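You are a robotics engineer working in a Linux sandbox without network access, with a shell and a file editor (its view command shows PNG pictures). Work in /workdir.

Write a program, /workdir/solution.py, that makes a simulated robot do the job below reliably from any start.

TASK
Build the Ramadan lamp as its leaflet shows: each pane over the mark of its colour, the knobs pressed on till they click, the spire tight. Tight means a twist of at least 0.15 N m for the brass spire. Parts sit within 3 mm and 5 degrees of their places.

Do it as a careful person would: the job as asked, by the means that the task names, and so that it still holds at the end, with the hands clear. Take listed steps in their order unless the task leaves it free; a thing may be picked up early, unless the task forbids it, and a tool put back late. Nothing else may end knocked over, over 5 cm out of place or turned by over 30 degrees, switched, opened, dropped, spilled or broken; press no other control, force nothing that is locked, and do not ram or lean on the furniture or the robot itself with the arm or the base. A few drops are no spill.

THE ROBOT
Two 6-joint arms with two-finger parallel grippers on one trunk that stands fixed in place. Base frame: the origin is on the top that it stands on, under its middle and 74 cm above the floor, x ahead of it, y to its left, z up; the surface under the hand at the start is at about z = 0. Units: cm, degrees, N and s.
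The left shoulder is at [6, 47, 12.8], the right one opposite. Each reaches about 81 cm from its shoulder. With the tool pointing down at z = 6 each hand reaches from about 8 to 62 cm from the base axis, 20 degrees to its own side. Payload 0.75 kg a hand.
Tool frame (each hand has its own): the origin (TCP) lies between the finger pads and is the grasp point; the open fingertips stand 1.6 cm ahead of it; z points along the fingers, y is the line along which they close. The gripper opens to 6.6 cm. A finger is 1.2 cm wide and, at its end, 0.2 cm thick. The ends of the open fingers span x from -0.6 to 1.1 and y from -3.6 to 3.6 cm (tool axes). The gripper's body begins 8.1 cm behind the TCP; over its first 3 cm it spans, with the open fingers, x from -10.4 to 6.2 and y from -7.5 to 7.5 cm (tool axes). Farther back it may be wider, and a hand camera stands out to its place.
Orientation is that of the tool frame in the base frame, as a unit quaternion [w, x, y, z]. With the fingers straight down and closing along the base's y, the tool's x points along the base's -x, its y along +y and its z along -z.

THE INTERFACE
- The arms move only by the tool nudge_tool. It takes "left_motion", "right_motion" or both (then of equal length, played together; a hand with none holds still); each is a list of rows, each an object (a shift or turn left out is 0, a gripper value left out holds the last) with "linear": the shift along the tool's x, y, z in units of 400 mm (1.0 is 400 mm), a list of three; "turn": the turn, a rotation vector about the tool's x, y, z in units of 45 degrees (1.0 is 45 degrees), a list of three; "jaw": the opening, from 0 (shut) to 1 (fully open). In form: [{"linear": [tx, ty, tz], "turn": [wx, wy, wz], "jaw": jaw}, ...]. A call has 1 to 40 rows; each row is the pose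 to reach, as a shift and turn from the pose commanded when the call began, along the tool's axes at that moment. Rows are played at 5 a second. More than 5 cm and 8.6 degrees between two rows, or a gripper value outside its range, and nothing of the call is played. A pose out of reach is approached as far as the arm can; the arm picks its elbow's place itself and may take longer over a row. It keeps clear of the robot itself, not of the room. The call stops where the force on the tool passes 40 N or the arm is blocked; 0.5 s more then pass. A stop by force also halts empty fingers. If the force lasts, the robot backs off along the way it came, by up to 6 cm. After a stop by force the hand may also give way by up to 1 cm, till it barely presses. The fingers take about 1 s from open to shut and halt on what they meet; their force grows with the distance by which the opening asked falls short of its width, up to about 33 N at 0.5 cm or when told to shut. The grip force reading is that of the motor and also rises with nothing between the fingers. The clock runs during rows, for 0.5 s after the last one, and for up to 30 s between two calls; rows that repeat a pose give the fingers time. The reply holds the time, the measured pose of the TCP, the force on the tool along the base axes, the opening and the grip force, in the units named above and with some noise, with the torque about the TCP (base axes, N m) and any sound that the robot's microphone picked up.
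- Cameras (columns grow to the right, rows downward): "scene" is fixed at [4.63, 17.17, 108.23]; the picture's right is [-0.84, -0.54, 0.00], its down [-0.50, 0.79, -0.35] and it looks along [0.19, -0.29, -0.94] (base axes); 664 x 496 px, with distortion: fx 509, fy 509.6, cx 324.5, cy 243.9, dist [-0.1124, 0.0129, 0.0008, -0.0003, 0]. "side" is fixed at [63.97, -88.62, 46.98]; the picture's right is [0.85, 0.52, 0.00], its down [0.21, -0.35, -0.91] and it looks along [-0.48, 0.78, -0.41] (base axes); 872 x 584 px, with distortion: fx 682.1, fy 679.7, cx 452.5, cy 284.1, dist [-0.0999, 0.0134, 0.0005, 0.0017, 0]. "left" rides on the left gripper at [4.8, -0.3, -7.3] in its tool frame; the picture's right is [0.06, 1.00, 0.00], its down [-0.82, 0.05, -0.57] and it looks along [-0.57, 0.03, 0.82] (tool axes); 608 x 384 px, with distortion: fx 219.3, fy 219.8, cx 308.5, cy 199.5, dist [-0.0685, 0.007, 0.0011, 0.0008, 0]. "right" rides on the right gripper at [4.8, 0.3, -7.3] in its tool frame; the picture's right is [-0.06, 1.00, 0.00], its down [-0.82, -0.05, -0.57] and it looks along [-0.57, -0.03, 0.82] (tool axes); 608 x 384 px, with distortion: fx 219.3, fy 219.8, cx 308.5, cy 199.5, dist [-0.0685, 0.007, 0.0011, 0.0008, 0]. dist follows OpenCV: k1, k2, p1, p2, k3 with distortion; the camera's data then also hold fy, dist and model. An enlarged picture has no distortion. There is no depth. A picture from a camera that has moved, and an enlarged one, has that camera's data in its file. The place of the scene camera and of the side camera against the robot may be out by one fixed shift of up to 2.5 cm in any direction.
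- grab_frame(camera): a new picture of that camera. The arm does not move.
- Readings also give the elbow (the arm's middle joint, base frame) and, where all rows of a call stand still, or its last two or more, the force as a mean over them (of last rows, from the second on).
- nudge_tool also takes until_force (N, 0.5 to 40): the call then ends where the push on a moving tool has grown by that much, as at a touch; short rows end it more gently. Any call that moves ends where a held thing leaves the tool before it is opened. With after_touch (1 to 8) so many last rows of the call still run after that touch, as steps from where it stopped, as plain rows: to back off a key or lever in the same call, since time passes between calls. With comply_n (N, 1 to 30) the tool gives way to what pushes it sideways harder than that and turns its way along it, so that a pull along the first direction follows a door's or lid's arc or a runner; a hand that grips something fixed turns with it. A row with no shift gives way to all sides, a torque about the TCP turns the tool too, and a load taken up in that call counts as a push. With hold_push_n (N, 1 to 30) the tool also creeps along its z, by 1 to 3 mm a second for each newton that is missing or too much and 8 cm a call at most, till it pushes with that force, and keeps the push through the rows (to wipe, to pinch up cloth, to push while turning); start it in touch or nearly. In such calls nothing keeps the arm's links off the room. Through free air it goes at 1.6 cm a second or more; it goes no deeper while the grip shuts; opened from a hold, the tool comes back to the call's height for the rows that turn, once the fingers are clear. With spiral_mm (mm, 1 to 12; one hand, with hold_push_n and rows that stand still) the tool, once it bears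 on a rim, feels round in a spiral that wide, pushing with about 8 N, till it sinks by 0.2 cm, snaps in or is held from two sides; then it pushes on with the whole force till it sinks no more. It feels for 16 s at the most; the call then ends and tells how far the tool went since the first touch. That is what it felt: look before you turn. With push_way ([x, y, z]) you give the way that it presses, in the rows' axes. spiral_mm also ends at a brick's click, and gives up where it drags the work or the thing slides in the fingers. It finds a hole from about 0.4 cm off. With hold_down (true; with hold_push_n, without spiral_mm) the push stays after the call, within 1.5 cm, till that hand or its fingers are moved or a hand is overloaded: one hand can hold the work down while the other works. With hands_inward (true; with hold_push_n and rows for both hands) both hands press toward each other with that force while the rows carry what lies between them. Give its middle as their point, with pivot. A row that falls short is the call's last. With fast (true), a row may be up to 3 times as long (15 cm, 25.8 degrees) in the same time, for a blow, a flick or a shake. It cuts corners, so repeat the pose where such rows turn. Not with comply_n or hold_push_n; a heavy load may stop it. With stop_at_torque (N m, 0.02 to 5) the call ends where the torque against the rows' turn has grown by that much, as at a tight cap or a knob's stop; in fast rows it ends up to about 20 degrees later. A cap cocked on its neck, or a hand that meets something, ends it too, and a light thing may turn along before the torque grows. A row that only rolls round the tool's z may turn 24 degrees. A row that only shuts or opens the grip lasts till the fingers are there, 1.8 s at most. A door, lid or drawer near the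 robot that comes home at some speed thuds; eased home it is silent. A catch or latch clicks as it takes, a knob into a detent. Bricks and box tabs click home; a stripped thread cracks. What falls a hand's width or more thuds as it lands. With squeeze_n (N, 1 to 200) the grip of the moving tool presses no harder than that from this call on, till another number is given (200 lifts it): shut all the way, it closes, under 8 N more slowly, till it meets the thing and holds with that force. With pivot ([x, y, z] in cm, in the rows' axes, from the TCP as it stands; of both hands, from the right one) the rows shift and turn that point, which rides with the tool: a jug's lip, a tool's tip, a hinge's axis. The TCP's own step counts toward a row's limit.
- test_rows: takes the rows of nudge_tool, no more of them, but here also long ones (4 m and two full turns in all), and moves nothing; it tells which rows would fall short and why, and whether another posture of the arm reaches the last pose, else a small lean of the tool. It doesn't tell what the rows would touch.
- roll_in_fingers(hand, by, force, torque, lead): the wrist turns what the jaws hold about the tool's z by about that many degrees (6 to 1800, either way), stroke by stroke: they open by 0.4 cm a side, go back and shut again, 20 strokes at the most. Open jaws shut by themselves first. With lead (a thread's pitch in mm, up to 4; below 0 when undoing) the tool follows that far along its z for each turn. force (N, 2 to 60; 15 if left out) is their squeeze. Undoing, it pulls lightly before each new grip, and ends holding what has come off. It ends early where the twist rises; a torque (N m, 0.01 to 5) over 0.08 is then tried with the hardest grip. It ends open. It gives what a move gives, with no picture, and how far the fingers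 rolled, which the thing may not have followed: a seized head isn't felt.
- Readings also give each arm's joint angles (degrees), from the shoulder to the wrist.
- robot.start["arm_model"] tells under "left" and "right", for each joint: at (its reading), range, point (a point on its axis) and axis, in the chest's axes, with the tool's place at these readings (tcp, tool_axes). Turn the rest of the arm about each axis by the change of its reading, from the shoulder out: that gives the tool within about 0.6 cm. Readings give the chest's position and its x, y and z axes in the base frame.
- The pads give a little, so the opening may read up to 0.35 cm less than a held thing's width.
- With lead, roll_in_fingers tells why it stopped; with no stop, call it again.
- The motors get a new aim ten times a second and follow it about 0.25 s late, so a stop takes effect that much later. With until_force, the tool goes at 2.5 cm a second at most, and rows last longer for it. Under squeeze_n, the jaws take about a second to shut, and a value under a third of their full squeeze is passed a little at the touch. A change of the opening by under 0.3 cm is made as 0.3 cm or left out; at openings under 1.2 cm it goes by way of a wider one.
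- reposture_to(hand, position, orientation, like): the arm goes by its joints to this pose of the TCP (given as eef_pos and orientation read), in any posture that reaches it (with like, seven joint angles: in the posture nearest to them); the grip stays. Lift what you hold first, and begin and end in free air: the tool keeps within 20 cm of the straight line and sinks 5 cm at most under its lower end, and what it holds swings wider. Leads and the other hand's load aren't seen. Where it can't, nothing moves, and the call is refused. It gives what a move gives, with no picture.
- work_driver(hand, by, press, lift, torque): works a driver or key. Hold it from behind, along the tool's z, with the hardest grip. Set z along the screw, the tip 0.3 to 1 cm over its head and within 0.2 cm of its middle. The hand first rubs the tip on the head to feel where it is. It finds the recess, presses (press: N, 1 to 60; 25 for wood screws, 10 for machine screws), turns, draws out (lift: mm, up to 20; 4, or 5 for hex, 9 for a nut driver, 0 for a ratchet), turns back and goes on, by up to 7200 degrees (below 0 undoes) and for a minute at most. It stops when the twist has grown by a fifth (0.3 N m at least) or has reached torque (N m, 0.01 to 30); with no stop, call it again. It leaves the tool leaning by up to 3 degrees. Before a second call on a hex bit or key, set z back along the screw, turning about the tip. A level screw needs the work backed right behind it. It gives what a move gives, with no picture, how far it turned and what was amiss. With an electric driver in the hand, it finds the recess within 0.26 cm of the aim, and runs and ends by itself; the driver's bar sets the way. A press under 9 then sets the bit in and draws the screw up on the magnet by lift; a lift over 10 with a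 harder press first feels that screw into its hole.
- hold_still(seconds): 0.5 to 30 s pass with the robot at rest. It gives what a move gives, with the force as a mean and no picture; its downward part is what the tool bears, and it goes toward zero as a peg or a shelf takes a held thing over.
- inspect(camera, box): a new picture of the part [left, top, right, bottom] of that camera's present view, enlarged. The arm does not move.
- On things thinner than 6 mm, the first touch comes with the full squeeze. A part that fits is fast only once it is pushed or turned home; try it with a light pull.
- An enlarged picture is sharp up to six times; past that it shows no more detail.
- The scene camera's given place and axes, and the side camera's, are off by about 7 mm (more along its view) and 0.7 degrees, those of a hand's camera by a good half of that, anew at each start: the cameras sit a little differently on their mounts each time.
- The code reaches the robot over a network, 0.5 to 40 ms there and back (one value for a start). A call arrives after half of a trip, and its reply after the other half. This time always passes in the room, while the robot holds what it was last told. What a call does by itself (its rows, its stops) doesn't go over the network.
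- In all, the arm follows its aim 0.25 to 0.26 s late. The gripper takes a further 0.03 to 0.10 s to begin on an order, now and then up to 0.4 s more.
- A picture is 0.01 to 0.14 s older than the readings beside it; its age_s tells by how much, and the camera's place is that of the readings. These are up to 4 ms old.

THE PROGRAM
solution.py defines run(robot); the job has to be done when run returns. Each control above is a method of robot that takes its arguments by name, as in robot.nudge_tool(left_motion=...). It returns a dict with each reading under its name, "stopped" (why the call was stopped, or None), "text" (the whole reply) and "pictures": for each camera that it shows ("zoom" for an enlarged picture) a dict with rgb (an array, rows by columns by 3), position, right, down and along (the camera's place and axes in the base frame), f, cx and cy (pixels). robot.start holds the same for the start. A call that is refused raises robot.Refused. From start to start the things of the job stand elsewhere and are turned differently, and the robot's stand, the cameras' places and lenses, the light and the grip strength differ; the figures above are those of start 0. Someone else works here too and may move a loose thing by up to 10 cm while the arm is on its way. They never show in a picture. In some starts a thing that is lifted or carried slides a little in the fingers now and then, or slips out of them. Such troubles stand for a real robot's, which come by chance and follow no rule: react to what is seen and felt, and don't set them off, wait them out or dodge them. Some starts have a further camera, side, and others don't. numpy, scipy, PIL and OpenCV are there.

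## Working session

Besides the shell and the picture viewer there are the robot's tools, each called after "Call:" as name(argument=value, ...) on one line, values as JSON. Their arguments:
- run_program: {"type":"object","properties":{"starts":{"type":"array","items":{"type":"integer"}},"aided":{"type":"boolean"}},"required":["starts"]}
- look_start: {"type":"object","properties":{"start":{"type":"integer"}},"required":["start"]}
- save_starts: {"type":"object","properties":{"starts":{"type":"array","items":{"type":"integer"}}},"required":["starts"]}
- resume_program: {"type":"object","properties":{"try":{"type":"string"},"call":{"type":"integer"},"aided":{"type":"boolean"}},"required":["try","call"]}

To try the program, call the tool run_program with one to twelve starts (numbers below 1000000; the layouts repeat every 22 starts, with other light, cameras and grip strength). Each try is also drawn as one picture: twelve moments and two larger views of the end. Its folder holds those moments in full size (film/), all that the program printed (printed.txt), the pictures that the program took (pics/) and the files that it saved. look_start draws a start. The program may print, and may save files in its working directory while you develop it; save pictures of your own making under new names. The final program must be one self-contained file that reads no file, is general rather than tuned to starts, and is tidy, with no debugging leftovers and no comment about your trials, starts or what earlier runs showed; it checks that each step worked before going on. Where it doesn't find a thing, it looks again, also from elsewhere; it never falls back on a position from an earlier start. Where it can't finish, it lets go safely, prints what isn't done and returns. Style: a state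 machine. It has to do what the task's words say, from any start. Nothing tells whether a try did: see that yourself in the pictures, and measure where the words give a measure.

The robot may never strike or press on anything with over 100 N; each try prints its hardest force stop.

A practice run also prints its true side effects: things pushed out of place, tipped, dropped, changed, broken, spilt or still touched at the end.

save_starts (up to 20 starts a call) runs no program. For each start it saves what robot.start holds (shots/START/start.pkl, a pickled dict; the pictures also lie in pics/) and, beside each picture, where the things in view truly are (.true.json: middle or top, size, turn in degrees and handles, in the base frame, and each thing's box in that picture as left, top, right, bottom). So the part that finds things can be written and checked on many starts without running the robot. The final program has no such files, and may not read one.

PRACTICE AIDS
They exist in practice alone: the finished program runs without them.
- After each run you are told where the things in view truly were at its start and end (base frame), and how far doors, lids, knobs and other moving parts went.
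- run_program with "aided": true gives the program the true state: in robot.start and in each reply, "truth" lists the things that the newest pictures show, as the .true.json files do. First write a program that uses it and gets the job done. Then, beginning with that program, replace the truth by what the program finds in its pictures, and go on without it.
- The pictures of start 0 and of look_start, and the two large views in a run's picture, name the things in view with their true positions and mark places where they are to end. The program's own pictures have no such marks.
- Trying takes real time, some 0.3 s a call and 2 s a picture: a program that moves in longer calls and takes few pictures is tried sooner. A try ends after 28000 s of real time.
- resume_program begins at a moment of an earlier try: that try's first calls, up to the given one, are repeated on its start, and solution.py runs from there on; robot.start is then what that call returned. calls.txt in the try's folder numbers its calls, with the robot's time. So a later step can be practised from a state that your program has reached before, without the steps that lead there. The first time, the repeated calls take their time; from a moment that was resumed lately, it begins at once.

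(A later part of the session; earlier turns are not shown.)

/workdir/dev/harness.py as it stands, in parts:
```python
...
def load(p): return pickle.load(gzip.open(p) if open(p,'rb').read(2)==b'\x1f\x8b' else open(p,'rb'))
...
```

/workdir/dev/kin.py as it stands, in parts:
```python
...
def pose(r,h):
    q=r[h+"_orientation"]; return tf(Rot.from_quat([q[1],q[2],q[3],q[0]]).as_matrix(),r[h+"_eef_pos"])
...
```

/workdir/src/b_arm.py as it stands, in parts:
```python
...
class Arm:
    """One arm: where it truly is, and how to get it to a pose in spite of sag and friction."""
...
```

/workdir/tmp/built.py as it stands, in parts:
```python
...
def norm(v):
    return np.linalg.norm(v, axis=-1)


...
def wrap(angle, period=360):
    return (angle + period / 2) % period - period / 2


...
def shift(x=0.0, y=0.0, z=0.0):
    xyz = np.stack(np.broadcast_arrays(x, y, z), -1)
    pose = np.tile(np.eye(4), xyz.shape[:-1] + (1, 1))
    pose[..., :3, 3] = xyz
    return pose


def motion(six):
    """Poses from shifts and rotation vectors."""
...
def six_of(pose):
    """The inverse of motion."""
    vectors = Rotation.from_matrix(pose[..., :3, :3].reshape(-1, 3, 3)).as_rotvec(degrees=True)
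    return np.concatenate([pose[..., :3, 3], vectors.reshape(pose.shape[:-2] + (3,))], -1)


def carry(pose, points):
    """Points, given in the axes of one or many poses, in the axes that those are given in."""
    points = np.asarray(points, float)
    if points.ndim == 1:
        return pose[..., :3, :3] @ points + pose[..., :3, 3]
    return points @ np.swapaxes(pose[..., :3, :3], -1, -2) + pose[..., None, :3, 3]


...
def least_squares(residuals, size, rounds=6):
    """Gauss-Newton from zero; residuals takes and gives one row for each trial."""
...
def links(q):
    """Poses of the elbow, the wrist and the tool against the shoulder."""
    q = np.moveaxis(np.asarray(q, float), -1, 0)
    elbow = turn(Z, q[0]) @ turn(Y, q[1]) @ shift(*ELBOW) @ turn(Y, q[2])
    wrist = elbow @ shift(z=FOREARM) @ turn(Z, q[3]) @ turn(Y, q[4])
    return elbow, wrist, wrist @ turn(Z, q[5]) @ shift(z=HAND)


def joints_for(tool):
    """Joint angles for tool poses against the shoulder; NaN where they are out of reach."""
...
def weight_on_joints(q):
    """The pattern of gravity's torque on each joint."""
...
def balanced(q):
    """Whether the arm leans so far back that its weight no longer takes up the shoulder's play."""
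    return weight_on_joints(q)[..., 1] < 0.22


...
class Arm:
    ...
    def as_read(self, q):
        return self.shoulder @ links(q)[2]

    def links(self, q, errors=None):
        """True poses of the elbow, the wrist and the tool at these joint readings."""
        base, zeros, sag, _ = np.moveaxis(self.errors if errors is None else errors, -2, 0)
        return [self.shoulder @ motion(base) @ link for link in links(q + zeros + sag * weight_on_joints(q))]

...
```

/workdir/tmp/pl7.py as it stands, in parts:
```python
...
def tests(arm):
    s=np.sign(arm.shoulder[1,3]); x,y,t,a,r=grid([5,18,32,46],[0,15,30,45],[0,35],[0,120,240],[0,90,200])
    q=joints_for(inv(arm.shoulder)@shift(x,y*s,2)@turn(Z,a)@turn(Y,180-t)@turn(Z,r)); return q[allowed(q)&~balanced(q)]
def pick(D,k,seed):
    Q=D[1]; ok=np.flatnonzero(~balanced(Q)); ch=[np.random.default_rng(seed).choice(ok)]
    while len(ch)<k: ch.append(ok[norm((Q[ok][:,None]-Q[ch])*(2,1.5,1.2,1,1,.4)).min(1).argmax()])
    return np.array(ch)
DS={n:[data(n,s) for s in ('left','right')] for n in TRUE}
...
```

```bash
cd /workdir; cat tmp/pl.py; echo ------; cat tmp/pl8.py; echo ------; cat tmp/pl7.py; echo -----; cat tmp/cr.py; echo ----; cat dev/wrapper.py dev/drive.py
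```

```text
from lv import *
marks=hexagon([(7,0),(5.6,PIN_TOP)]).reshape(-1,3)
TRUE={19:(20.5,5.2),16:(33.7,5.0),7:(31.4,8.2),24:(38.5,-11.6)}
def data(n,side):
    b,out,pose=load(f'/workdir/runs/043_start{n}/play.pkl'); pose=pose.copy(); pose[:2,3]=TRUE[n]
    o=[r for r in out if r[0].arm.side==side and r[2]>.68]
    return o[0][0].arm,np.array([r[0].q for r in o]),np.array([r[1] for r in o]),np.array([r[3] for r in o]),pose,np.array([r[4] for r in o])
def fit(D,feats,prior=1.0,fp=.1,sel=slice(None),fixed=0):
    """feats: (nviews,nf,6)"""
    arm,Q,seen,way,frame=D[:5]; w=carry(seen,marks); nf=feats.shape[1]
    def mis(x):
        pose=frame@motion(np.c_[x[:,:2]*fp,np.zeros((len(x),3)),x[:,2]*.5])
        q=Q+x[:,None,9:15]*2+np.einsum('xf,vfj->xvj',x[:,21:]*prior,feats)+fixed
        cam=(arm.shoulder@motion(x[:,3:9]*([.2]*3+[.3]*3)))[:,None]@links(q)[2]@(arm.mount@motion(x[:,15:21]*([.4]*3+[.6]*3)))[:,None]
        ex=carry(inv(cam)@pose[:,None],marks)
        return ((ex[...,:2]/ex[...,2:]-w[...,:2]/w[...,2:])*w[...,2:]).reshape(len(x),len(Q),-1)
    f=lambda x:np.c_[mis(x)[:,sel].reshape(len(x),-1)/.03,x]
    x=least_squares(f,21+nf,4)
    return np.sum(f(x[None])**2),x,np.sqrt(np.mean(mis(x[None])[0]**2,1))
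def F(*cols):
    return np.concatenate([c[:,None,:]*np.eye(6)[js][None] for c,js in cols],1)
if __name__=='__main__':
  for n in TRUE:
    for side in ('left','right'):
        D=data(n,side); W=weight_on_joints(D[1]); A=list(range(6)); B=A[1:]
        print(n,side,len(W))
        for name,cols in (('lin',[(W,B)]),('lin+way',[(W,B),(D[3]*1.,A)]),('lin+tanh.1',[(W,B),(np.tanh(W/.1),B)]),('lin+tanh.1+way',[(W,B),(np.tanh(W/.1),B),(D[3]*1.,A)]),('tanh.1+way',[(np.tanh(W/.1),B),(D[3]*1.,A)])):
            c,x,m=fit(D,F(*cols)); print('  %-15s %5.0f med %.3f max %.3f'%(name,c,np.median(m),m.max()),str(x[21:]).replace('0.','.').replace('\n',''))
------
from pl5 import *
def pre(Q,z,p):
    q=joints_for(motion(p[:,:6]*([1]*3+[.5]*3))[:,None]@links(Q)[2]); q=Q+wrap(q-Q)
    return links(q+z)[2]
def pre_sag(Q,z,p):
    q=joints_for(motion(p[:,:6]*([1]*3+[.5]*3))[:,None]@links(Q)[2]); q=Q+wrap(q-Q)
    return links(q+z+p[:,None,6:]*.4*weight_on_joints(q))[2]
def post(Q,z,p):
    q=joints_for(links(Q)[2]@motion(p[:,:6]*([1]*3+[.5]*3))[:,None]); q=Q+wrap(q-Q)
    return links(q+z)[2]
if __name__=='__main__':
 for n in TRUE:
  for side in ('right','left'):
    D=data(n,side); s=np.flatnonzero(~balanced(D[1]))[1::2]; D=(D[0],*[d[s] for d in D[1:4]],D[4]); print(n,side)
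    for model,ne in ((plain,0),(pre,6),(pre_sag,12),(post,6)):
        c,x,m=fitg(D,model,ne); print('  %-8s %5.0f med %.3f max %.3f'%(model.__name__,c,np.median(m),m.max()),x[3:9]*([.2]*3+[.3]*3),x[9:15]*2,x[21:])
------
from pl import *
def chain(arm,q,e):
    """e: (...,9,6) base, zeros, sag, mount, geo*5"""
    M=motion(e[...,4:,:]); q=np.moveaxis(q+e[...,1,:]+e[...,2,:]*weight_on_joints(q),-1,0); m=lambda k:M[...,k,:,:]
    tool=arm.shoulder@motion(e[...,0,:])@turn(Z,q[0])@m(0)@turn(Y,q[1])@shift(*ELBOW)@m(1)@turn(Y,q[2])@shift(z=FOREARM)@m(2)@turn(Z,q[3])@m(3)@turn(Y,q[4])@m(4)@turn(Z,q[5])@shift(z=HAND)
    return tool,tool@arm.mount@motion(e[...,3,:])
def doubts(base=(.2,.3),zeros=[2.]*6,sag=.4,mount=(.4,.4,.4,.6),geo=(0,0)):
    return np.array([[base[0]]*3+[base[1]]*3,zeros,[sag]*6,list(mount[:3])+[mount[3]]*3]+[[geo[0]]*3+[geo[1]]*3]*5)
def fit2(Ds,sels,dbt,noise=.03,fp=5.,wob=0):
    frame=Ds[0][4]; act=dbt>0; n=act.sum()
    def errs(x,k):
        e=np.zeros((len(x),9,6)); e[:,act]=x[:,3+k*n:3+(k+1)*n]*dbt[act]; return e
    def mis(x,k,dq=0):
        D,s=Ds[k],sels[k]; pose=frame@motion(np.c_[x[:,:2]*fp,np.zeros((len(x),3)),x[:,2]*2])
        cam=chain(D[0],D[1][s]+dq,errs(x,k)[:,None])[1]; w=carry(D[2][s],marks); ex=carry(inv(cam)@pose[:,None],marks)
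        return ((ex[...,:2]/ex[...,2:]-w[...,:2]/w[...,2:])*w[...,2:]).reshape(len(x),len(s),-1)
    N=3+n*len(Ds); Ws=[]
    for k in range(len(Ds)):
        z=np.zeros((1,N)); J=np.stack([(mis(z,k,d*.01)-mis(z,k))[0]/.01*wob for d in np.eye(6)],-1)
        Ws.append(np.linalg.inv(np.linalg.cholesky(noise**2*np.eye(24)+J@J.transpose(0,2,1))))
    f=lambda x:np.hstack([np.einsum('vij,xvj->xvi',Ws[k],mis(x,k)).reshape(len(x),-1) for k in range(len(Ds))]+[x])
    x=least_squares(f,N,3)
    return [errs(x[None],k)[0] for k in range(len(Ds))],x[:2]*fp,np.sum(f(x[None])**2)
def tests(arm):
    s=np.sign(arm.shoulder[1,3]); x,y,t,a,r=grid([5,18,32,46],[0,15,30,45],[0,35],[0,120,240],[0,90,200])
    q=joints_for(inv(arm.shoulder)@shift(x,y*s,2)@turn(Z,a)@turn(Y,180-t)@turn(Z,r)); return q[allowed(q)&~balanced(q)]
def pick(D,k,seed):
    Q=D[1]; ok=np.flatnonzero(~balanced(Q)); ch=[np.random.default_rng(seed).choice(ok)]
    while len(ch)<k: ch.append(ok[norm((Q[ok][:,None]-Q[ch])*(2,1.5,1.2,1,1,.4)).min(1).argmax()])
    return np.array(ch)
DS={n:[data(n,s) for s in ('left','right')] for n in TRUE}
if __name__=='__main__':
    REF={}
    for n,Ds in DS.items():
        for name,d in (('geo',doubts(geo=(.1,.2))),):
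            e,f,c=fit2(Ds,[np.flatnonzero(~balanced(D[1])) for D in Ds],d,fp=.05,wob=.03); REF[n]=e; print(n,'%.0f'%c,f)
            for k in (0,1): print('   base',e[k][0],'zero',e[k][1],'sag',e[k][2],'mount',e[k][3])
    dump('ref',REF)
-----
"""replays the calibration offline: cr.py run"""
from lv import *
import f_bench
def calviews(run):
    L=open(f'/workdir/runs/{run}/log.txt').read().split('\n'); out=[]
    m=machine(run,0); b=m.bench
    for l in L:
        k=re.match(r'(\d+) \d+s cal (\w+) (\S+)',l)
        if k: out.append((int(k.group(1)),view(run,int(k.group(1)),b,side=k.group(2)),float(k.group(3))))
        if 'do not agree' in l: out=[]
    return m,out
if __name__=='__main__':
  for run in sys.argv[1:]:
    m,V=calviews(run); b=m.bench; pose=b.the(frame).pose; print(run,six_of(pose))
    S=[]
    for n,v,sh in V:
        found,share=measure_frame(v,pose,1.5,4); f2,s2=measure_frame(v,found,.5,1.5)
        print(n,v.arm.side,sh,'%.2f %.2f'%(share,s2),v.q.round(),six_of(inv(pose)@f2),'w %.2f'%weight_on_joints(v.q)[1])
        S.append((v,inv(v.pose)@f2))
    dump('cal_'+run,(b,S,pose))
    p,mis=fit_errors(S,pose); print(six_of(p),mis); print(b.right.errors)
----
import sys; sys.path.insert(0,'/workdir/dev')
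from drive import *
def run(robot):
    go(robot,pics=1)
"""dev runner: logs, checkpoints (cN.pkl = (machine, state name)), resume"""
from harness import *
import harness,a_geometry,j_machine
from j_machine import *
def go(robot,resume=None,stop=None,prepare=None,pics=True):
    byref(); robot=Proxy(robot); show=noter(robot,pics)
    def listen(*a,machine=None,**k):
        show(*a,**k)
        if machine is not None:
            if a[1] in('choose','deliver','fasten','recover','search','find_lamp'):
                t=machine.trouble; machine.trouble=None; dump('c%d'%robot.n,(machine,a[1],type(t).__name__,str(t),getattr(t,'thing',None))); machine.trouble=t
            if stop and stop(machine,a[1]): raise StopIteration
    a_geometry.LISTENERS.append(listen)
    if resume:
        robot.n=int(re.search(r'c(\d+)\.pkl',resume).group(1)); C=load('/workdir/runs/'+resume)
        if prepare: m,state=prepare(C)
        else:
            m,state=C[:2]
            m.trouble=Lost(C[4]) if C[2]=='Lost' else Dropped(C[3]) if C[2]=='Dropped' else Setback(C[3])
        revive(m.bench,robot)
    else: m,state=Builder(robot),'take_bearings'
    known=[]; slid={}
    def on_truth(truth,quiet=False):
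        for t in truth:
            c=np.array(t['centre']); name=t['name'].split()[-1]; word=' '.join(t['name'].split()[-2:])
            held=[a for a in m.bench.arms if a.held and name in a.held.kind.name and norm(carry(a.tool@a.grip,a.held.kind.shape.middle)-c)<2.0]
            if held:
                a=held[0]; e=carry(inv(a.tool),c)
                if id(a.held) not in slid or norm(e-slid[id(a.held)])>.17: log('   [%d] T held'%robot.n,word,'off',e-carry(a.grip,a.held.kind.shape.middle),'tilt',t.get('tilt')); slid[id(a.held)]=e
            elif not any(n==t['name'] and norm(c-p)<.25 for n,p in known):
                known.append((t['name'],c))
                if not quiet: log('   [%d] T'%robot.n,word,c,t.get('yaw'),t.get('tilt'))
    robot.on_truth=on_truth; on_truth(robot.start.get('truth',[]),True)
    try: m.run(getattr(m,state),robot.Refused)
    except StopIteration: pass
    log('END cpu %.0f'%time.process_time(),'MB',__import__('resource').getrusage(0).ru_maxrss//1024)
```

```bash
cd /workdir; cat src/e_room.py; cat tmp/lv.py; cat tmp/lg.py; cat tmp/zb.py
```

```text
from d_vision import *

# ------------------------------------------------------------------------------- keeping clear

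CELL, CORNER, CELLS = 0.2, np.array([-16.0, -76.0]), (440, 760)  # the map's rows run along x
MARGINS = (0.0, 0.2, 0.4, 0.8, 1.4, 2.2)
ROOM = 1.3  # kept round a travelling arm
ARMS_APART = 9.0
PALM_POINTS = PALM.skin(1.8)
FOREARM_POINTS = Shape(box(-2.5, 2.5, -2.5, 2.5, 8, FOREARM + 2)).skin(4.0)


def disc(radius):
    return cv2.getStructuringElement(cv2.MORPH_ELLIPSE, (2 * round(radius / CELL) + 1,) * 2)


def cells(points):
    index = np.clip(np.round((np.nan_to_num(points[..., :2]) - CORNER) / CELL).astype(int), 0, np.subtract(CELLS, 1))
    return index[..., 0], index[..., 1]


def map_points():
    """x and y of every cell of the map."""
    return np.moveaxis(np.indices(CELLS, np.float32), 0, -1) * CELL + CORNER.astype(np.float32)


def footprint(shape, pose, margin):
    """A mask of the map's cells under a shape and within a margin of it."""
    outline = cv2.convexHull(np.transpose(cells(carry(pose, shape.corners)))[:, ::-1].astype(np.int32))
    return cv2.dilate(cv2.fillConvexPoly(np.zeros(CELLS, np.uint8), outline, 1), disc(margin)) > 0


@lru_cache
def finger_points(width):
    return np.vstack([carry(pose, shape.skin(0.6)) for shape, pose in fingers(width)])


class Obstacles:
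    """A height map of all that stands on the table."""

    def __init__(self, heights, bodies=()):
        heights = heights.copy()
        for shape, pose in bodies:
            points = carry(pose, shape.skin(0.14))
            np.maximum.at(heights, cells(points), points[:, 2].astype(np.float32))
        heights[heights <= 0] = -9
        self.layers = np.stack([cv2.dilate(heights, disc(margin)) for margin in MARGINS[1:]], -1)

    def gap(self, points):
        """The least distance from each set of points to an obstacle, up to the widest margin."""
        above = np.maximum(points[..., 2:].astype(np.float32) - self.layers[cells(points)], 0)
        return np.minimum(np.hypot(above.min(-2, initial=99), MARGINS[:-1]).min(-1), MARGINS[-1])


def coarse_points(arm, q):
    """Few points that lie within 3 cm of every part of the hand and the forearm."""
    elbow, _, tool = arm.links(q)
    hand = [(0, 0, z) for z in range(0, -21, -4)] + [(0, y, z) for y in (-5, 5) for z in (-4, -9)] + [(-8, 0, -10), (4, 0, -9)]
    return np.concatenate([carry(tool, hand), carry(elbow, [(0, 0, z) for z in range(0, 30, 5)])], -2)


def gaps(arm, q, obstacles, width):
    """At each of these joint readings, the room round the fingers and round the rest of the arm."""
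    tips, body = [np.zeros(0)], [np.zeros(0)]
    for first in range(0, len(q), 200):
        elbow, _, tool = arm.links(q[first:first + 200])
        palm = carry(inv(elbow) @ tool, PALM_POINTS)
        folded = np.any((norm(palm[..., :2]) < 4.2) & (palm[..., 2] < FOREARM - 7.5), -1)
        points = np.concatenate([carry(tool, PALM_POINTS), carry(elbow, FOREARM_POINTS)], -2)
        body.append(np.minimum(obstacles.gap(points), points[..., 2].min(-1)) * ~folded)
        tips.append(obstacles.gap(carry(tool, finger_points(round(width, 1)))))
    return np.concatenate(tips), np.concatenate(body)


def off_turret(arm, tool):
    """How far the hand keeps from the arm's own turret, beyond what the robot insists on."""
    points = carry(inv(arm.shoulder) @ tool, PALM_POINTS)
    return np.hypot(norm(points[..., :2]), np.maximum(points[..., 2], 0)).min(-1) - 11


def is_clear(arm, q, obstacles, load):
    """At each of these joint readings, whether the arm and its load have room to travel over the table."""
    q = np.atleast_2d(q)
    clear = allowed(q)
    q = q[clear]
    tool = arm.links(q)[2]
    good = (np.minimum(*gaps(arm, q, obstacles, arm.width)) >= ROOM) & (carry(tool, PAD)[:, 2] >= 3.5)
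    good &= off_turret(arm, tool) > 0
    if load is not None:
        points = carry(tool, load)
        good &= (obstacles.gap(points) >= ROOM) & (points[..., 2].min(-1) >= 3)
    clear[clear] = good
    return clear


def apart(arm, q, points):
    """At each of these joint readings, how far the arm's coarse points keep from other points."""
    return norm(coarse_points(arm, q)[..., None, :] - points.reshape(-1, 3)).min((-1, -2), initial=99)


def find_route(starts, goals, clear):
    """Corners of a way in joint space on which clear holds. starts and goals hold the two ends, each followed by
    places above it; failing a way over those, two trees grow toward each other."""
    def free(a, b):
        return clear(np.linspace(a, b, int(abs(b - a).max() / 1.5) + 3)[1:-1]).all()

    start, goal, chance = starts[0], goals[0], np.random.default_rng()
    if free(start, goal):
        return [goal]
    trees = [[[ends[0]]] + [[ends[0], q] for q in ends[1:] if clear(q)[0] and free(ends[0], q)] for ends in (starts, goals)]
    for out, home in sorted(itertools.product(*trees), key=lambda pair: sum(norm(b[-1] - b[0]) for b in pair))[1:]:
        if free(out[-1], home[-1]):
            return (out + home[::-1])[1:]
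    for attempt in range(600):
        grown, waiting = trees[attempt % 2], trees[1 - attempt % 2]
        target = start + (goal - start) * chance.random() + chance.normal((0, -12, -8, 0, 0, 0), (20, 18, 18, 20, 20, 30))
        branch = min(grown, key=lambda b: norm(b[-1] - target))
        target = branch[-1] + (target - branch[-1]) * chance.choice([0.25, 1])
        if clear(target)[0] and free(branch[-1], target):
            grown.append(branch + [target])
            partner = min(waiting, key=lambda b: norm(b[-1] - target))
            if free(target, partner[-1]):
                return (grown[-1] + partner[::-1])[::1 if attempt % 2 == 0 else -1][1:]
    raise Setback("no free way for the arm")
import sys,json; sys.path.insert(0,'/workdir/dev')
from drive import *
from show import bgr,dots,mont
byref()
def machine(run,n=None):
    ns=sorted(int(re.search(r'c(\d+)\.pkl',p).group(1)) for p in glob.glob(f'/workdir/runs/{run}/c[0-9]*.pkl'))
    k=ns[-1] if n is None else max([m for m in ns if m<=n] or ns[:1])
    m=load(f'/workdir/runs/{run}/c{k}.pkl')[0]
    for a in m.bench.arms: a.__dict__.setdefault('sore',[])
    return m
def view(run,n,b,width=6.6,side=None):
    files=sorted(int(os.path.basename(f).split('_')[0]) for f in glob.glob(f'/workdir/runs/{run}/pics/*_zoom.json'))
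    calls=[int(l.split()[0]) for l in open(f'/workdir/runs/{run}/calls.txt') if 'inspect' in l][-len(files):]
    n=files[calls.index(n)]
    p=json.load(open(f'/workdir/runs/{run}/pics/{n:03d}_zoom.json')); p['rgb']=cv2.imread(f'/workdir/runs/{run}/pics/{n:03d}_zoom.png')[...,::-1].copy()
    best=None
    for a in b.arms:
        if side and a.side!=side: continue
        w=a.width; a.width=width; v=View(a,p); a.width=w
        if np.isfinite(v.q).all() and (best is None or norm(v.pose[:3,3]-a.shoulder[:3,3])<norm(best.pose[:3,3]-best.arm.shoulder[:3,3])): best=v
    return best
"""lg.py RUN [from] [to] [regex]: condensed log"""
import sys,re,glob
for d in sorted(glob.glob('/workdir/runs/%s'%sys.argv[1]) or glob.glob('/workdir/runs/%s*'%sys.argv[1])):
    lo,hi=(int(sys.argv[2]) if len(sys.argv)>2 else 0),(int(sys.argv[3]) if len(sys.argv)>3 else 10**9)
    pat=sys.argv[4] if len(sys.argv)>4 else ''
    print('==',d.split('/')[-1]); n=0
    for l in open(d+'/log.txt'):
        m=re.match(r'\s*\[?(\d+)',l); n=int(m.group(1)) if m else n
        if lo<=n<=hi and re.search(pat,l):
            l=re.sub(r'^(\d+) \d+s',r'\1',l.strip()); l=re.sub(r'\s+',' ',l).replace('[ ','[').replace(' ]',']').replace('0.','.').replace('-. ','0 ').replace(' . ',' 0 ') if 0 else re.sub(r'(?<!\d)0\.(?=\d)','.',re.sub(r'\s+',' ',l).replace('[ ','[').replace(' ]',']'))
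            print(l[:int(sys.argv[5]) if len(sys.argv)>5 else 200])
from lv import *
vec=lambda s:np.array([float(v) for v in s.split()])
for d in sorted(glob.glob('/workdir/runs/04[0-9]_*')):
    run=d.split('/')[-1]; A=[];B=[]
    if len(sys.argv)>1 and not any(run.startswith(a) for a in sys.argv[1:]): continue
    for l in open(d+'/log.txt'):
        m=re.match(r'(\d+) \d+s sight \w+ pane \[(.*?)\] base \[(.*?)\] \[(.*?)\]',l)
        if m and len(re.findall(r'\d/\d',l))>=6: A.append(vec(m.group(3))); B.append(vec(m.group(4)))
    if A:
        m=machine(run,400); print(run,np.median(A,0),np.median(B,0),'R zeros',m.bench.right.errors[1].round(1),'mount',m.bench.right.errors[3][:3])
```

```bash
cd /workdir/tmp; cat > pl9.py <<'EOF'
from pl import *
from pl7 import tests,pick,DS
def chain(arm,q,e):
    """e: (...,5,6) offset, zeros, sag, mount, base"""
    p=joints_for(motion(e[...,0,:])@links(q)[2]); q=q+wrap(p-q)
    tool=arm.shoulder@motion(e[...,4,:])@links(q+e[...,1,:]+e[...,2,:]*weight_on_joints(q))[2]
    return tool,tool@arm.mount@motion(e[...,3,:])
def doubts(off=(.7,.7,.4,.5,.5,.5),zeros=2.,sag=.3,mount=(.4,.6),base=(0,0)):
    return np.array([off,[zeros]*6,[sag]*6,[mount[0]]*3+[mount[1]]*3,[base[0]]*3+[base[1]]*3])
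def fit3(Ds,sels,dbt,noise=.03,fp=5.,wob=0,full=False):
    frame=Ds[0][4]; act=dbt>0; n=act.sum()
    def errs(x,k):
        e=np.zeros((len(x),5,6)); e[:,act]=x[:,3+k*n:3+(k+1)*n]*dbt[act]; return e
    def mis(x,k,dq=0):
        D,s=Ds[k],sels[k]; pose=frame@motion(np.c_[x[:,:2]*fp,np.zeros((len(x),3)),x[:,2]*2])
        cam=chain(D[0],D[1][s]+dq,errs(x,k)[:,None])[1]; w=carry(D[2][s],marks); ex=carry(inv(cam)@pose[:,None],marks)
        return ((ex[...,:2]/ex[...,2:]-w[...,:2]/w[...,2:])*w[...,2:]).reshape(len(x),len(s),-1)
    N=3+n*len(Ds); Ws=[]
    for k in range(len(Ds)):
        z=np.zeros((1,N)); J=np.stack([(mis(z,k,d*.01)-mis(z,k))[0]/.01*wob for d in np.eye(6)],-1)
        Ws.append(np.linalg.inv(np.linalg.cholesky(noise**2*np.eye(24)+J@J.transpose(0,2,1))))
    f=lambda x:np.hstack([np.einsum('vij,xvj->xvi',Ws[k],mis(x,k)).reshape(len(x),-1) for k in range(len(Ds))]+[x])
    x=least_squares(f,N,3)
    out=[errs(x[None],k)[0] for k in range(len(Ds))],frame@motion([x[0]*fp,x[1]*fp,0,0,0,x[2]*2]),np.sum(f(x[None])**2)
    return out+([np.sqrt(np.mean(mis(x[None],k)[0]**2,1)) for k in range(len(Ds))],) if full else out
if __name__=='__main__':
    for n,Ds in DS.items():
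        print(n,'max q3 etc',[D[1][:,2].min().round() for D in Ds])
        for name,d,fp in (('nobase',doubts(),.05),('nobase free',doubts(),5),('base',doubts(base=(.2,.3)),.05),('nosag',doubts(sag=0),.05)):
            e,f,c,m=fit3(Ds,[np.flatnonzero(~balanced(D[1])) for D in Ds],d,fp=fp,wob=.02,full=True); print(' ',name,'%.0f'%c,six_of(inv(Ds[0][4])@f)[[0,1,5]],[(np.median(a).round(3),a.max().round(3)) for a in m])
            if name in('nobase','base'):
              for k in (0,1): print('     off',e[k][0],'zero',e[k][1],'sag',e[k][2],'mount',e[k][3],'base',e[k][4] if name=='base' else '')
EOF
python pl9.py 2>&1 | sed 's/np.float64//g; s/  */ /g'
```

```text
19 max q3 etc [(35.0), (33.0)]
 nobase 1067 [ 0.19 -0.01 0.08] [((0.02), (0.156)), ((0.024), (0.078))]
 off [-0.84 0.45 -0. -0.2 0.24 0.08] zero [ 1.21 -0.08 -0.79 -3.77 -1.52 -3.28] sag [ 0. 0.07 0.27 -0.01 -0.06 0.01] mount [-0.28 -0.3 -0.51 -0.14 0.02 -0.29] base 
 off [-0.87 -0.03 -0.06 0.07 0.14 -0.01] zero [-0.1 -0.11 0.23 0.86 -3.65 1. ] sag [-0. 0.01 -0.3 -0.02 0. 0.03] mount [-0.31 -0.14 0.31 0.04 -0.33 -0.05] base 
 nobase free 1029 [ 0.51 0.1 -0.05] [((0.02), (0.155)), ((0.025), (0.075))]
 base 1010 [ 0.03 -0.01 0.05] [((0.02), (0.156)), ((0.023), (0.074))]
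 off [-0.71 0.38 -0.3 -0.13 0.36 0.07] zero [ 1.15 -0.05 -0.84 -3.76 -1.52 -3.25] sag [ 0. 0.1 0.33 0.06 -0. 0.01] mount [-0.28 -0.32 -0.48 -0.14 0.02 -0.28] base [-0.25 -0.01 0.35 -0.14 -0.13 0.03]
 off [-0.84 -0.11 0.25 -0.27 0.2 -0.01] zero [-0.14 -0.13 0.15 0.86 -3.65 0.99] sag [-0. -0.02 -0.23 -0.04 -0.08 0.03] mount [-0.3 -0.13 0.29 0.04 -0.33 -0.05] base [-0.22 -0. -0.32 0.26 -0.03 -0. ]
 nosag 1122 [ 0.17 -0.02 0.11] [((0.02), (0.161)), ((0.022), (0.104))]
16 max q3 etc [(35.0), (33.0)]
 nobase 290 [-0.03 0.04 0.41] [((0.019), (0.063)), ((0.017), (0.045))]
 off [-0.89 -0.14 -0.09 0.25 0.48 -0.07] zero [-1.11 -0.35 -0.46 3.21 -2.42 1.23] sag [ 0. -0.01 0.08 -0.1 -0.12 0.02] mount [ 0. -0.04 -0.13 0.29 -0.39 -0.14] base 
 off [ 0.02 -0.8 -0.14 0.31 0.41 -0.1 ] zero [-1.62 -0.13 -0.41 5.94 1.23 -1.6 ] sag [-0. -0.03 -0.22 -0.01 0.04 0.03] mount [ 0.47 0.04 0.77 -0.12 0.2 -0.15] base 
 nobase free 288 [-0.05 0.1 0.43] [((0.019), (0.061)), ((0.017), (0.048))]
 base 250 [0. 0.01 0.47] [((0.016), (0.05)), ((0.015), (0.037))]
 off [-1.01 0.15 -0.09 0.26 0.38 -0.06] zero [-1.01 -0.35 -0.41 3.2 -2.41 1.24] sag [ 0. -0.01 0.03 -0.12 -0.1 0.02] mount [ 0. -0.04 -0.13 0.29 -0.39 -0.14] base [ 0.11 -0.33 0. -0.01 0.1 -0.02]
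 off [ 0.09 -0.97 -0.12 0.3 0.42 -0.09] zero [-1.54 -0.14 -0.37 5.94 1.22 -1.61] sag [ 0. -0.04 -0.23 -0.02 0.04 0.03] mount [ 0.47 0.05 0.76 -0.12 0.2 -0.15] base [ 0.02 0.17 -0.01 0.01 -0. -0.03]
 nosag 309 [-0.03 0.05 0.43] [((0.02), (0.068)), ((0.016), (0.051))]
7 max q3 etc [(36.0), (32.0)]
 nobase 217 [ 0.03 -0.01 -0.53] [((0.011), (0.052)), ((0.01), (0.024))]
 off [ 0.58 0.26 0.07 -0.11 0.07 0.03] zero [ 0.4 -0.03 -0.26 -1.74 1.87 1.6 ] sag [ 0. 0.05 0.22 0.07 -0. -0.03] mount [ 0.2 -0.23 0.73 -0.22 -0.37 -0.13] base 
 off [-0.11 -0.06 -0. 0.03 0.02 -0.02] zero [-0.25 -0.05 0.16 0.67 -0.55 5.37] sag [-0. 0. -0.05 -0.01 0.03 0. ] mount [ 0.21 0.02 -0.74 0.28 -0.08 0.49] base 
 nobase free 215 [ 0.2 -0.05 -0.44] [((0.011), (0.052)), ((0.01), (0.024))]
 base 213 [ 0.01 -0. -0.43] [((0.01), (0.051)), ((0.009), (0.024))]
 off [ 0.56 0.32 0.19 -0.08 0.15 0.03] zero [ 0.49 -0.03 -0.24 -1.74 1.88 1.59] sag [ 0. 0.05 0.21 0.07 0.01 -0.03] mount [ 0.2 -0.23 0.73 -0.22 -0.37 -0.13] base [-0.06 -0.11 -0.12 -0.03 -0.08 0.01]
 off [ 0.03 -0.15 -0.08 0.07 0.1 -0.01] zero [-0.15 -0.05 0.17 0.66 -0.56 5.37] sag [ 0. 0. -0.05 -0.01 0.03 0. ] mount [ 0.21 0.02 -0.74 0.28 -0.08 0.49] base [-0.07 0.05 0.08 -0.03 -0.08 -0. ]
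 nosag 230 [ 0.03 -0.02 -0.55] [((0.012), (0.059)), ((0.01), (0.024))]
24 max q3 etc [(32.0), (31.0)]
 nobase 245 [ 0.01 -0.02 0.41] [((0.013), (0.053)), ((0.012), (0.029))]
 off [-0.32 -0.5 -0.09 0.23 -0.31 -0.09] zero [-1.54 0.42 -0.4 4.95 -0.52 -4.37] sag [ 0. 0. -0.02 0.03 0.01 0.02] mount [ 0.02 -0.13 0.24 0.18 -0.11 -0.56] base 
 off [ 0.38 -0.3 -0.05 0.17 -0.32 -0.04] zero [-0.62 0.28 0.14 2.32 1.47 1.31] sag [ 0. 0.01 -0.09 -0.05 -0.03 0.01] mount [-0.05 0.74 0.52 0.15 -0.02 0.14] base 
 nobase free 245 [ 0.03 -0.03 0.39] [((0.013), (0.053)), ((0.012), (0.029))]
 base 242 [0. 0. 0.42] [((0.013), (0.053)), ((0.012), (0.031))]
 off [-0.31 -0.45 -0.02 0.36 -0.23 -0.09] zero [-1.51 0.4 -0.39 4.96 -0.52 -4.38] sag [ 0. 0. -0.03 0.01 -0. 0.02] mount [ 0.02 -0.12 0.23 0.18 -0.11 -0.56] base [-0.02 -0.03 -0.09 -0.11 -0.05 -0.03]
 off [ 0.42 -0.27 -0.1 0.29 -0.32 -0.04] zero [-0.61 0.28 0.14 2.32 1.47 1.3 ] sag [ 0. 0.01 -0.08 -0.04 -0.03 0.01] mount [-0.05 0.74 0.52 0.15 -0.02 0.14] base [-0.04 -0. 0.06 -0.12 0.01 -0.01]
 nosag 253 [ 0.02 -0.02 0.42] [((0.013), (0.052)), ((0.013), (0.033))]
```

```bash
cd /workdir/tmp; cat > pl10.py <<'EOF'
from pl9 import *
for n in (19,16):
    Ds=DS[n]; sel=[np.flatnonzero(~balanced(D[1]))[::2] for D in Ds]
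    e,f,c,m=fit3(Ds,sel,doubts(),fp=.05,wob=.02,full=True)
    for k in (0,1):
        D=Ds[k]; cam=chain(D[0],D[1],e[k])[1]; W=weight_on_joints(D[1])
        d=six_of(inv(f)@cam@D[2])   # where the frame is seen against the fit
        w=carry(D[2],marks); ex=carry(inv(cam)@f,marks); mm=np.sqrt(np.mean((((ex[...,:2]/ex[...,2:]-w[...,:2]/w[...,2:])*w[...,2:]).reshape(len(cam),-1))**2,1))
        print(n,k,len(mm))
        for i in np.argsort(-mm)[:9]: print('  %.3f'%mm[i],D[1][i].round(),W[i,1:],d[i])
EOF
python pl10.py 2>&1 | sed 's/np.float64//g; s/  */ /g; s/0\././g'
```

```text
19 0 60
 .155 [ -68. -57. 143. -6. 43. -11.] [.04 1.31 .07 .77 .68] [-.17 .1 -.1 .14 .03 -.08]
 .147 [ -12. -11. 12. -53. 84. -146.] [ .55 .9 .75 -.27 -.77] [-.24 -.19 -.15 -1.07 1.43 -.01]
 .139 [-117. -52. 147. 59. 6. 113.] [ .03 1.18 -.74 .19 .16] [-.11 .11 -.12 .22 .07 -.04]
 .139 [ -69. -56. 144. -4. 43. -112.] [.04 1.3 .05 .76 .67] [-.15 .1 -.09 .15 -.01 -.07]
 .070 [-117. -51. 147. 59. 61. 113.] [ .04 1.17 -.75 .17 .18] [-.04 .08 -.05 .15 .03 -.03]
 .058 [-88. -33. 129. 28. 49. 15.] [ .34 1.23 -.36 .5 .16] [-.07 .03 -.03 .18 -.02 -.01]
 .056 [-77. 35. 38. 14. 119. 54.] [ 1.25 .87 -.21 -.18 .01] [ .09 .02 .02 .04 -.17 .01]
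 .055 [-87. -33. 129. 28. 49. 151.] [ .34 1.23 -.35 .5 .17] [-.05 .06 -.02 .16 -.04 -.01]
 .054 [-78. 35. 39. 14. 118. 54.] [ 1.25 .87 -.21 -.2 .02] [ .08 .01 -.01 .05 -.13 -.02]
19 1 60
 .081 [ 8. -4. 141. -9. 26. 104.] [ .27 1.3 .07 .78 -.8 ] [-.1 -.04 -.07 -.14 .15 -.05]
 .061 [ 8. -38. 141. -1. 26. 105.] [ .28 1.29 .07 .77 -.79] [-.06 -.03 -.06 -.18 .09 .02]
 .055 [ 68. -24. 116. 4. 54. -85.] [ .49 1.23 -.05 .57 .56] [ .03 .04 .06 .06 -.1 .01]
 .054 [ 9. -35. 136. -4. 34. -163.] [ .33 1.27 .35 .52 -.44] [-.09 .02 -.01 -.05 .14 .03]
 .041 [ 47. -2. 88. 3. 76. 162.] [ .81 1.12 -.49 .27 .39] [ .05 -.02 .04 -.11 -.05 .01]
 .041 [ 118. -2. 108. -61. 78. -112.] [ .74 .99 .83 -.16 -.46] [-.03 -.05 .01 -.02 -.05 -.03]
 .041 [ 5. 28. 36. 25. 109. -153.] [ 1.19 .93 -.36 .13 .4 ] [.03 .04 .03 .03 .03 .02]
 .040 [ 86. 32. 43. -2. 102. -164.] [ 1.27 .98 .32 .07 -.3 ] [-.05 . .01 .08 -.02 .06]
 .040 [ 6. -38. 142. 29. 28. -14.] [ .28 1.28 -.22 .64 .77] [-.05 -.02 -.03 .03 .06 -.01]
16 0 60
 .148 [-62. -47. 142. 16. 32. 134.] [ .17 1.31 -.15 .76 -.35] [-.14 .13 -.08 .2 .04 -.12]
 .127 [-8. -45. 145. 46. 44. 38.] [ .15 1.24 -.49 .38 -.79] [-.11 .1 -.11 .21 .1 -.11]
 .110 [-61. -45. 143. 14. 31. 137.] [ .19 1.31 -.12 .76 -.35] [-.11 .08 -.07 .14 -. -.1 ]
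 .082 [-8. -44. 145. 47. 44. 37.] [ .17 1.22 -.5 .35 -.78] [-.08 .04 -.08 .09 .05 -.1 ]
 .068 [-36. 4. 35. -3. 114. 19.] [ 1.32 .89 .44 -.11 .49] [-.07 -.07 -.01 .04 .07 .04]
 .041 [-97. -29. 133. 56. 61. 121.] [ .34 1.11 -.7 .05 .38] [-.02 .04 -.04 .08 -.04 -.02]
 .040 [-3. -22. 125. -45. 48. 167.] [ .5 1.18 .51 .29 -.73] [-.05 -.04 .02 -.05 .11 .03]
 .036 [ -3. -13. 112. -39. 6. -138.] [ .63 1.15 .54 .26 -.3 ] [-.01 -.03 .04 -.08 -.03 .02]
 .035 [-36. 39. 36. -29. 114. 19.] [ 1.3 .89 .43 -.1 .47] [-.03 -.03 .02 .02 .01 .03]
16 1 60
 .046 [ 6. -25. 13. 16. 21. 127.] [ .49 1.29 -.1 .78 -.46] [ .01 -.05 -.05 -.05 .07 -.04]
 .038 [ 6. -26. 13. 14. 21. 129.] [ .48 1.3 -.09 .79 -.46] [-.01 -.03 -.04 -.05 .09 . ]
 .038 [ 66. -2. 118. -1. 41. 5.] [.56 1.26 .12 .65 .13] [ .01 -.01 .05 .02 -.01 -. ]
 .036 [ 78. -12. 121. -5. 34. -11.] [.69 1.21 .41 .32 .77] [ .03 -.01 .04 .02 .03 -.04]
 .034 [ 31. -16. 131. 67. 42. 136.] [ .56 1.14 -.56 -.02 .61] [.03 .01 .03 .03 . .01]
 .033 [ 38. -15. 118. 37. 43. -133.] [ .64 1.21 -.4 .41 .7 ] [.02 .03 .03 .03 . .01]
 .031 [ 7. -26. 131. -28. 18. -157.] [ .49 1.3 .14 .72 -.13] [ . -.05 .01 -.03 .04 -.01]
 .030 [ 48. -26. 135. 47. 3. 3.] [ .45 1.23 -.35 .4 -.8 ] [ .01 -.02 -.04 . .03 .01]
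 .029 [ 48. -26. 135. 47. 29. 31.] [ .45 1.23 -.34 .39 -.8 ] [-.02 -.03 -.02 -.01 .05 . ]
```

```bash
cd /workdir/tmp; cat > pl11.py <<'EOF'
import pl9
from pl9 import *
def make(w0,s):
  def chain(arm,q,e):
    p=joints_for(motion(e[...,0,:])@links(q)[2]); q=q+wrap(p-q); W=weight_on_joints(q)
    tool=arm.shoulder@links(q+e[...,1,:]+e[...,2,:]*W+e[...,4,:]*np.tanh((W-np.eye(6)[1]*w0)/s))[2]
    return tool,tool@arm.mount@motion(e[...,3,:])
  return chain
for w0,s in ((0,.1),(0,.25),(0,.5),(.15,.1),(.15,.25),(-.15,.25),(-.15,.5)):
    pl9.chain=make(w0,s); row=[]
    for n,Ds in DS.items():
        d=doubts(); d[4]=[0,.3,0,0,0,0]
        sel=[np.arange(len(D[1]))[::2] for D in Ds]
        e,f,c,m=fit3(Ds,sel,d,fp=.05,wob=.02,full=True); row.append('%4.0f (%.2f %.2f | %.2f %.2f)'%(c,e[0][4,1],e[1][4,1],e[0][2,1],e[1][2,1]))
    print(w0,s,*row)
EOF
python pl11.py 2>&1 | sed 's/np.float64//g; s/  */ /g; s/0\././g'
```

```text
0 .1 873 (.06 .06 | .07 .02) 178 (.32 -.00 | -.01 -.02) 96 (.24 -.00 | .00 .00) 110 (.01 .02 | .00 .00)
0 .25 869 (.00 .39 | .08 -.02) 173 (.25 .25 | -.06 -.04) 100 (.17 .03 | -.02 .00) 110 (.01 .01 | .00 .00)
0 .5 869 (-.03 .25 | .10 -.08) 173 (.18 .26 | -.09 -.10) 105 (.16 .07 | -.05 -.01) 110 (.04 .01 | -.00 -.00)
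.15 .1 870 (.00 .40 | .08 -.01) 173 (.13 .04 | -.04 -.02) 98 (.07 .00 | -.01 .00) 110 (.01 .01 | .00 .00)
.15 .25 867 (-.02 .20 | .09 -.04) 170 (.12 .33 | -.07 -.07) 103 (.09 .07 | -.02 -.00) 110 (.02 .01 | .00 -.00)
-.15 .25 873 (.04 .33 | .07 .01) 176 (.39 .09 | -.03 -.03) 100 (.37 .01 | -.01 .00) 110 (.01 .03 | .00 .00)
-.15 .5 870 (-.03 .33 | .09 -.06) 174 (.25 .28 | -.08 -.07) 104 (.23 .06 | -.04 -.01) 110 (.03 .02 | -.00 -.00)
```

```bash
cd /workdir/tmp; cat > pl12.py <<'EOF'
from pl9 import *
for n,Ds in list(DS.items()):
    sel=[np.flatnonzero(~balanced(D[1])) for D in Ds]
    e,f,c,m=fit3(Ds,sel,doubts(),fp=.05,wob=.02,full=True)
    DS[n]=[(D[0],*[d[s[mm<.09]] for d in D[1:4]],D[4]) for D,s,mm in zip(Ds,sel,m)]
REF={n:fit3(Ds,[np.arange(len(D[1])) for D in Ds],doubts(base=(.1,.1)),fp=.05,wob=.02) for n,Ds in DS.items()}
def score(k,d,**kw):
    rows=[]
    for n,Ds in DS.items():
        R=[]
        for seed in range(4):
            e,f,c=fit3(Ds,[pick(D,k,seed) for D in Ds],d,**kw); er,fr,_=REF[n]
            for j,D in enumerate(Ds):
                q=tests(D[0]); a=carry(inv(f)@chain(D[0],q,e[j])[0],PAD); b=carry(inv(fr)@chain(D[0],q,er[j])[0],PAD); R.append(a-b)
        R=np.vstack(R); rows.append('z %.2f/%.2f xy %.2f/%.2f'%(R[:,2].std()**2+R[:,2].mean()**2>0 and np.sqrt(np.mean(R[:,2]**2)),abs(R[:,2]).max(),np.sqrt(np.mean(R[:,:2]**2)*2),norm(R[:,:2]).max()))
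    return ' | '.join(rows)
print('old      ',score(9,doubts(off=[0]*6,sag=.4,base=(.2,.3))))
for k in (9,12):
  for name,d,kw in (('new',doubts(),{}),('wob',doubts(),dict(wob=.03)),('sag.15',doubts(sag=.15),{}),('tight',doubts(off=(.6,.6,.12,.3,.3,.1),sag=.15),{}),('tight.02',doubts(off=(.6,.6,.12,.3,.3,.1),sag=.15),dict(noise=.02,wob=.03))):
    print(k,'%-8s'%name,score(k,d,**kw))
EOF
python pl12.py 2>&1 | sed 's/np.float64//g; s/0\././g'
```

```text
old       z .22/.75 xy .24/1.03 | z .19/.42 xy .12/.42 | z .06/.09 xy .04/.14 | z .13/.34 xy .11/.49
9 new      z .10/.22 xy .06/.27 | z .09/.20 xy .09/.40 | z .06/.11 xy .05/.19 | z .06/.21 xy .08/.32
9 wob      z .03/.08 xy .03/.09 | z .04/.09 xy .05/.16 | z .04/.10 xy .03/.15 | z .05/.24 xy .07/.29
9 sag.15   z .07/.16 xy .05/.26 | z .07/.15 xy .08/.35 | z .05/.10 xy .05/.18 | z .05/.22 xy .07/.25
9 tight    z .06/.14 xy .05/.26 | z .08/.15 xy .07/.34 | z .05/.10 xy .05/.18 | z .05/.20 xy .06/.22
9 tight.02 z .03/.07 xy .04/.12 | z .05/.10 xy .05/.14 | z .04/.09 xy .03/.14 | z .06/.25 xy .07/.23
12 new      z .10/.23 xy .05/.15 | z .06/.15 xy .05/.27 | z .03/.07 xy .04/.13 | z .05/.13 xy .06/.20
12 wob      z .03/.08 xy .03/.07 | z .03/.07 xy .03/.09 | z .03/.08 xy .03/.10 | z .05/.20 xy .07/.31
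12 sag.15   z .07/.19 xy .05/.17 | z .05/.12 xy .04/.20 | z .03/.08 xy .04/.14 | z .04/.13 xy .06/.18
12 tight    z .07/.17 xy .05/.18 | z .05/.12 xy .04/.20 | z .03/.08 xy .04/.14 | z .04/.13 xy .05/.16
12 tight.02 z .02/.07 xy .04/.11 | z .04/.09 xy .04/.10 | z .04/.08 xy .03/.10 | z .05/.19 xy .06/.23
```

```bash
cd /workdir/tmp; cat > chk.py <<'EOF'
from lv import *
import pickle
for n in sorted(os.listdir('/workdir/shots'))[:6]:
    S=pickle.load(open(f'/workdir/shots/{n}/start.pkl','rb'))
    class R: start=S
    for side in ('left','right'):
        a=Arm(R,side); pose=shift(*S[side+'_eef_pos']); pose[:3,:3]=Rotation.from_quat(np.roll(S[side+'_orientation'],-1)).as_matrix()
        rough=np.delete(np.array(S[side+'_joint angles'],float),2)*a.signs
        print(n,side,six_of(inv(pose)@a.as_read(rough)),a.shoulder[:3,3],S['chest position'],np.round(a.q-rough,3))
print(S['arm_model']['left'])
EOF
python chk.py | sed 's/  */ /g'; sed -n 1,75p ../src/d_vision.py
```

```text
0 left [ 0.02 0. 0.02 0.03 -0. 0.06] [ 6. 47. 12.8] [0.01, 0.01, 12.81] [ 0.02 -0.01 -0.02 0.01 -0.01 -0.01]
0 right [ 0.02 0. 0.02 0.06 0.14 -0.06] [ 6. -47. 12.8] [0.01, 0.01, 12.81] [-0.01 -0.02 -0.02 -0.01 -0.03 0.02]
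1 left [-0.02 0.01 0.05 -0.03 0.13 -0.12] [ 6. 47. 12.8] [0.01, -0.03, 12.79] [-0.04 -0.04 -0.03 0.02 -0.01 0.03]
1 right [ 0. 0.03 0.03 0.02 -0.01 -0.07] [ 6. -47. 12.8] [0.01, -0.03, 12.79] [-0.04 -0.04 -0. -0. 0.03 0.01]
10 left [ 0.03 0.02 0.05 -0.1 0.05 -0.04] [ 6. 47. 12.8] [-0.01, -0.0, 12.8] [ 0.01 -0.02 -0.06 -0. -0.04 0.02]
10 right [ 0.01 0.03 0.04 -0.05 0.07 -0.08] [ 6. -47. 12.8] [-0.01, -0.0, 12.8] [-0.02 -0.05 -0.01 -0.04 0.03 0.02]
11 left [ 0.03 0.01 0.04 -0. 0.12 0.07] [ 6. 47. 12.8] [-0.01, 0.0, 12.79] [ 0.01 -0.01 -0.05 0.03 -0.02 -0.02]
11 right [-0.06 0. 0.03 -0.02 0.1 0.03] [ 6. -47. 12.8] [-0.01, 0.0, 12.79] [ 0.06 -0.04 0.01 -0.01 0.03 0.01]
2 left [ 0.03 -0.02 0.02 0.02 -0. 0.07] [ 6. 47. 12.8] [-0.0, -0.02, 12.8] [ 0.03 0.02 -0.05 0.01 -0.02 -0.01]
2 right [ 0.04 0.04 0.08 0.03 0.07 -0.07] [ 6. -47. 12.8] [-0.0, -0.02, 12.8] [-0.06 -0.06 -0.07 -0.03 0.01 0. ]
3 left [0. 0.02 0.01 0.02 0.1 0.17] [ 6. 47. 12.8] [-0.01, -0.0, 12.79] [-0.01 0.01 -0.03 0.02 -0.02 -0.07]
3 right [-0.02 -0. 0.05 0.1 0.14 -0.09] [ 6. -47. 12.8] [-0.01, -0.0, 12.79] [ 0.01 -0.06 -0.03 0.01 -0.01 0.03]
{'at': [60.8, 20.13, 0.0, 53.7, 0.02, 107.11, 60.43], 'range': [[-175.0, 175.0], [-104.0, 70.0], [0.0, 0.0], [2.0, 178.0], [-175.0, 175.0], [-105.0, 126.0], [-175.0, 175.0]], 'point': [[6.0, 47.0, -4.8], [6.0, 47.0, 0.0], [6.0, 47.0, 0.0], [13.76, 33.11, 26.12], [23.13, 16.34, 31.69], [27.82, 7.96, 34.48], [27.73, 8.1, 24.01]], 'axis': [[0.0, 0.0, -1.0], [0.8729, 0.4878, 0.0], [0.0, 0.0, 0.0], [0.8729, 0.4878, 0.0], [-0.4685, 0.8384, -0.2786], [0.873, 0.4877, -0.0004], [0.0083, -0.0141, 0.9999]], 'slides': [False, False, False, False, False, False, False], 'tcp': [27.66, 8.24, 14.51], 'tool_axes': [[-1.0, 0.0057, 0.0076], [0.0058, 0.9999, 0.014], [-0.0075, 0.0141, -0.9999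]]}
from b_arm import *

# ------------------------------------------------------------------------------------------ vision


def ramp(value, low, high):
    return np.clip((value - low) / (high - low), 0, 1)


FINE = (0.12, 0.08, 0.06)  # how far edges are looked for, round by round, once a shape is nearly in place
NEAREST = 0.5
TABLE_HUE = np.array([-0.23, 0.11], np.float32)  # logarithms of red and of blue over green


def sample(image, pixels):
    flat = pixels.reshape(-1, pixels.shape[-2], 2).astype(np.float32)
    values = cv2.remap(image, flat, None, cv2.INTER_LINEAR, borderMode=cv2.BORDER_REPLICATE)
    return values.reshape(pixels.shape[:-1] + image.shape[2:])


def in_front(polygon):
    """The part of a polygon, given in a camera's axes, that lies before its lens."""
    kept = []
    for a, b in zip(polygon, np.roll(polygon, -1, 0)):
        if a[2] >= NEAREST:
            kept.append(a)
        if (a[2] >= NEAREST) != (b[2] >= NEAREST):
            kept.append(a + (b - a) * (NEAREST - a[2]) / (b[2] - a[2]))
    return np.array(kept)


class View:
    """An undistorted picture of a hand camera."""

    def __init__(self, arm, picture):
        self.arm, self.rgb = arm, picture["rgb"]
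        self.focal, self.centre = picture["f"], np.array([picture["cx"], picture["cy"]])
        self.size = np.array(self.rgb.shape[1::-1])
        self.q = joints_for(inv(arm.shoulder) @ camera_pose(picture) @ inv(arm.mount))
        self.width = arm.width
        self.place()

    def place(self):
        """Puts the camera, and the fingers in front of it, where the calibration has them."""
        tool = self.arm.links(self.q)[2]
        self.pose = tool @ self.arm.eye
        self.blockers = [(shape, tool @ pose) for shape, pose in fingers(self.width)]

    def pixels(self, points):
        local = carry(inv(self.pose), points)
        return local[..., :2] / np.maximum(local[..., 2:], 0.1) * self.focal + self.centre

    def inside(self, pixels, border=3):
        return np.all((pixels >= border) & (pixels < self.size - 1 - border), -1)

    def scale(self, point):
        """Pixels to the cm at a point."""
        return self.focal / np.maximum(carry(inv(self.pose), point)[..., 2], 1)

    def hidden(self, points, bodies):
        local, hidden = carry(inv(self.pose), points), np.zeros(len(points), bool)
        for shape, pose in bodies:
            hidden[~hidden] = shape.hides(inv(self.pose) @ pose, local[~hidden])
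        return hidden

    @lru_cache(12)
    def smooth(self, sigma=0.8):
        return cv2.GaussianBlur(self.rgb.astype(np.float32), (0, 0), sigma)

    @lru_cache(12)
    def tint(self, colour):
        """How much each pixel has a colour, from 0 to 1; the table serves as the standard."""
        logs = np.log(self.smooth() + 6)
        hue, light = logs[..., ::2] - logs[..., 1:2], logs[..., 1]
        table = norm(hue[::6, ::6] - TABLE_HUE) < 0.13
```

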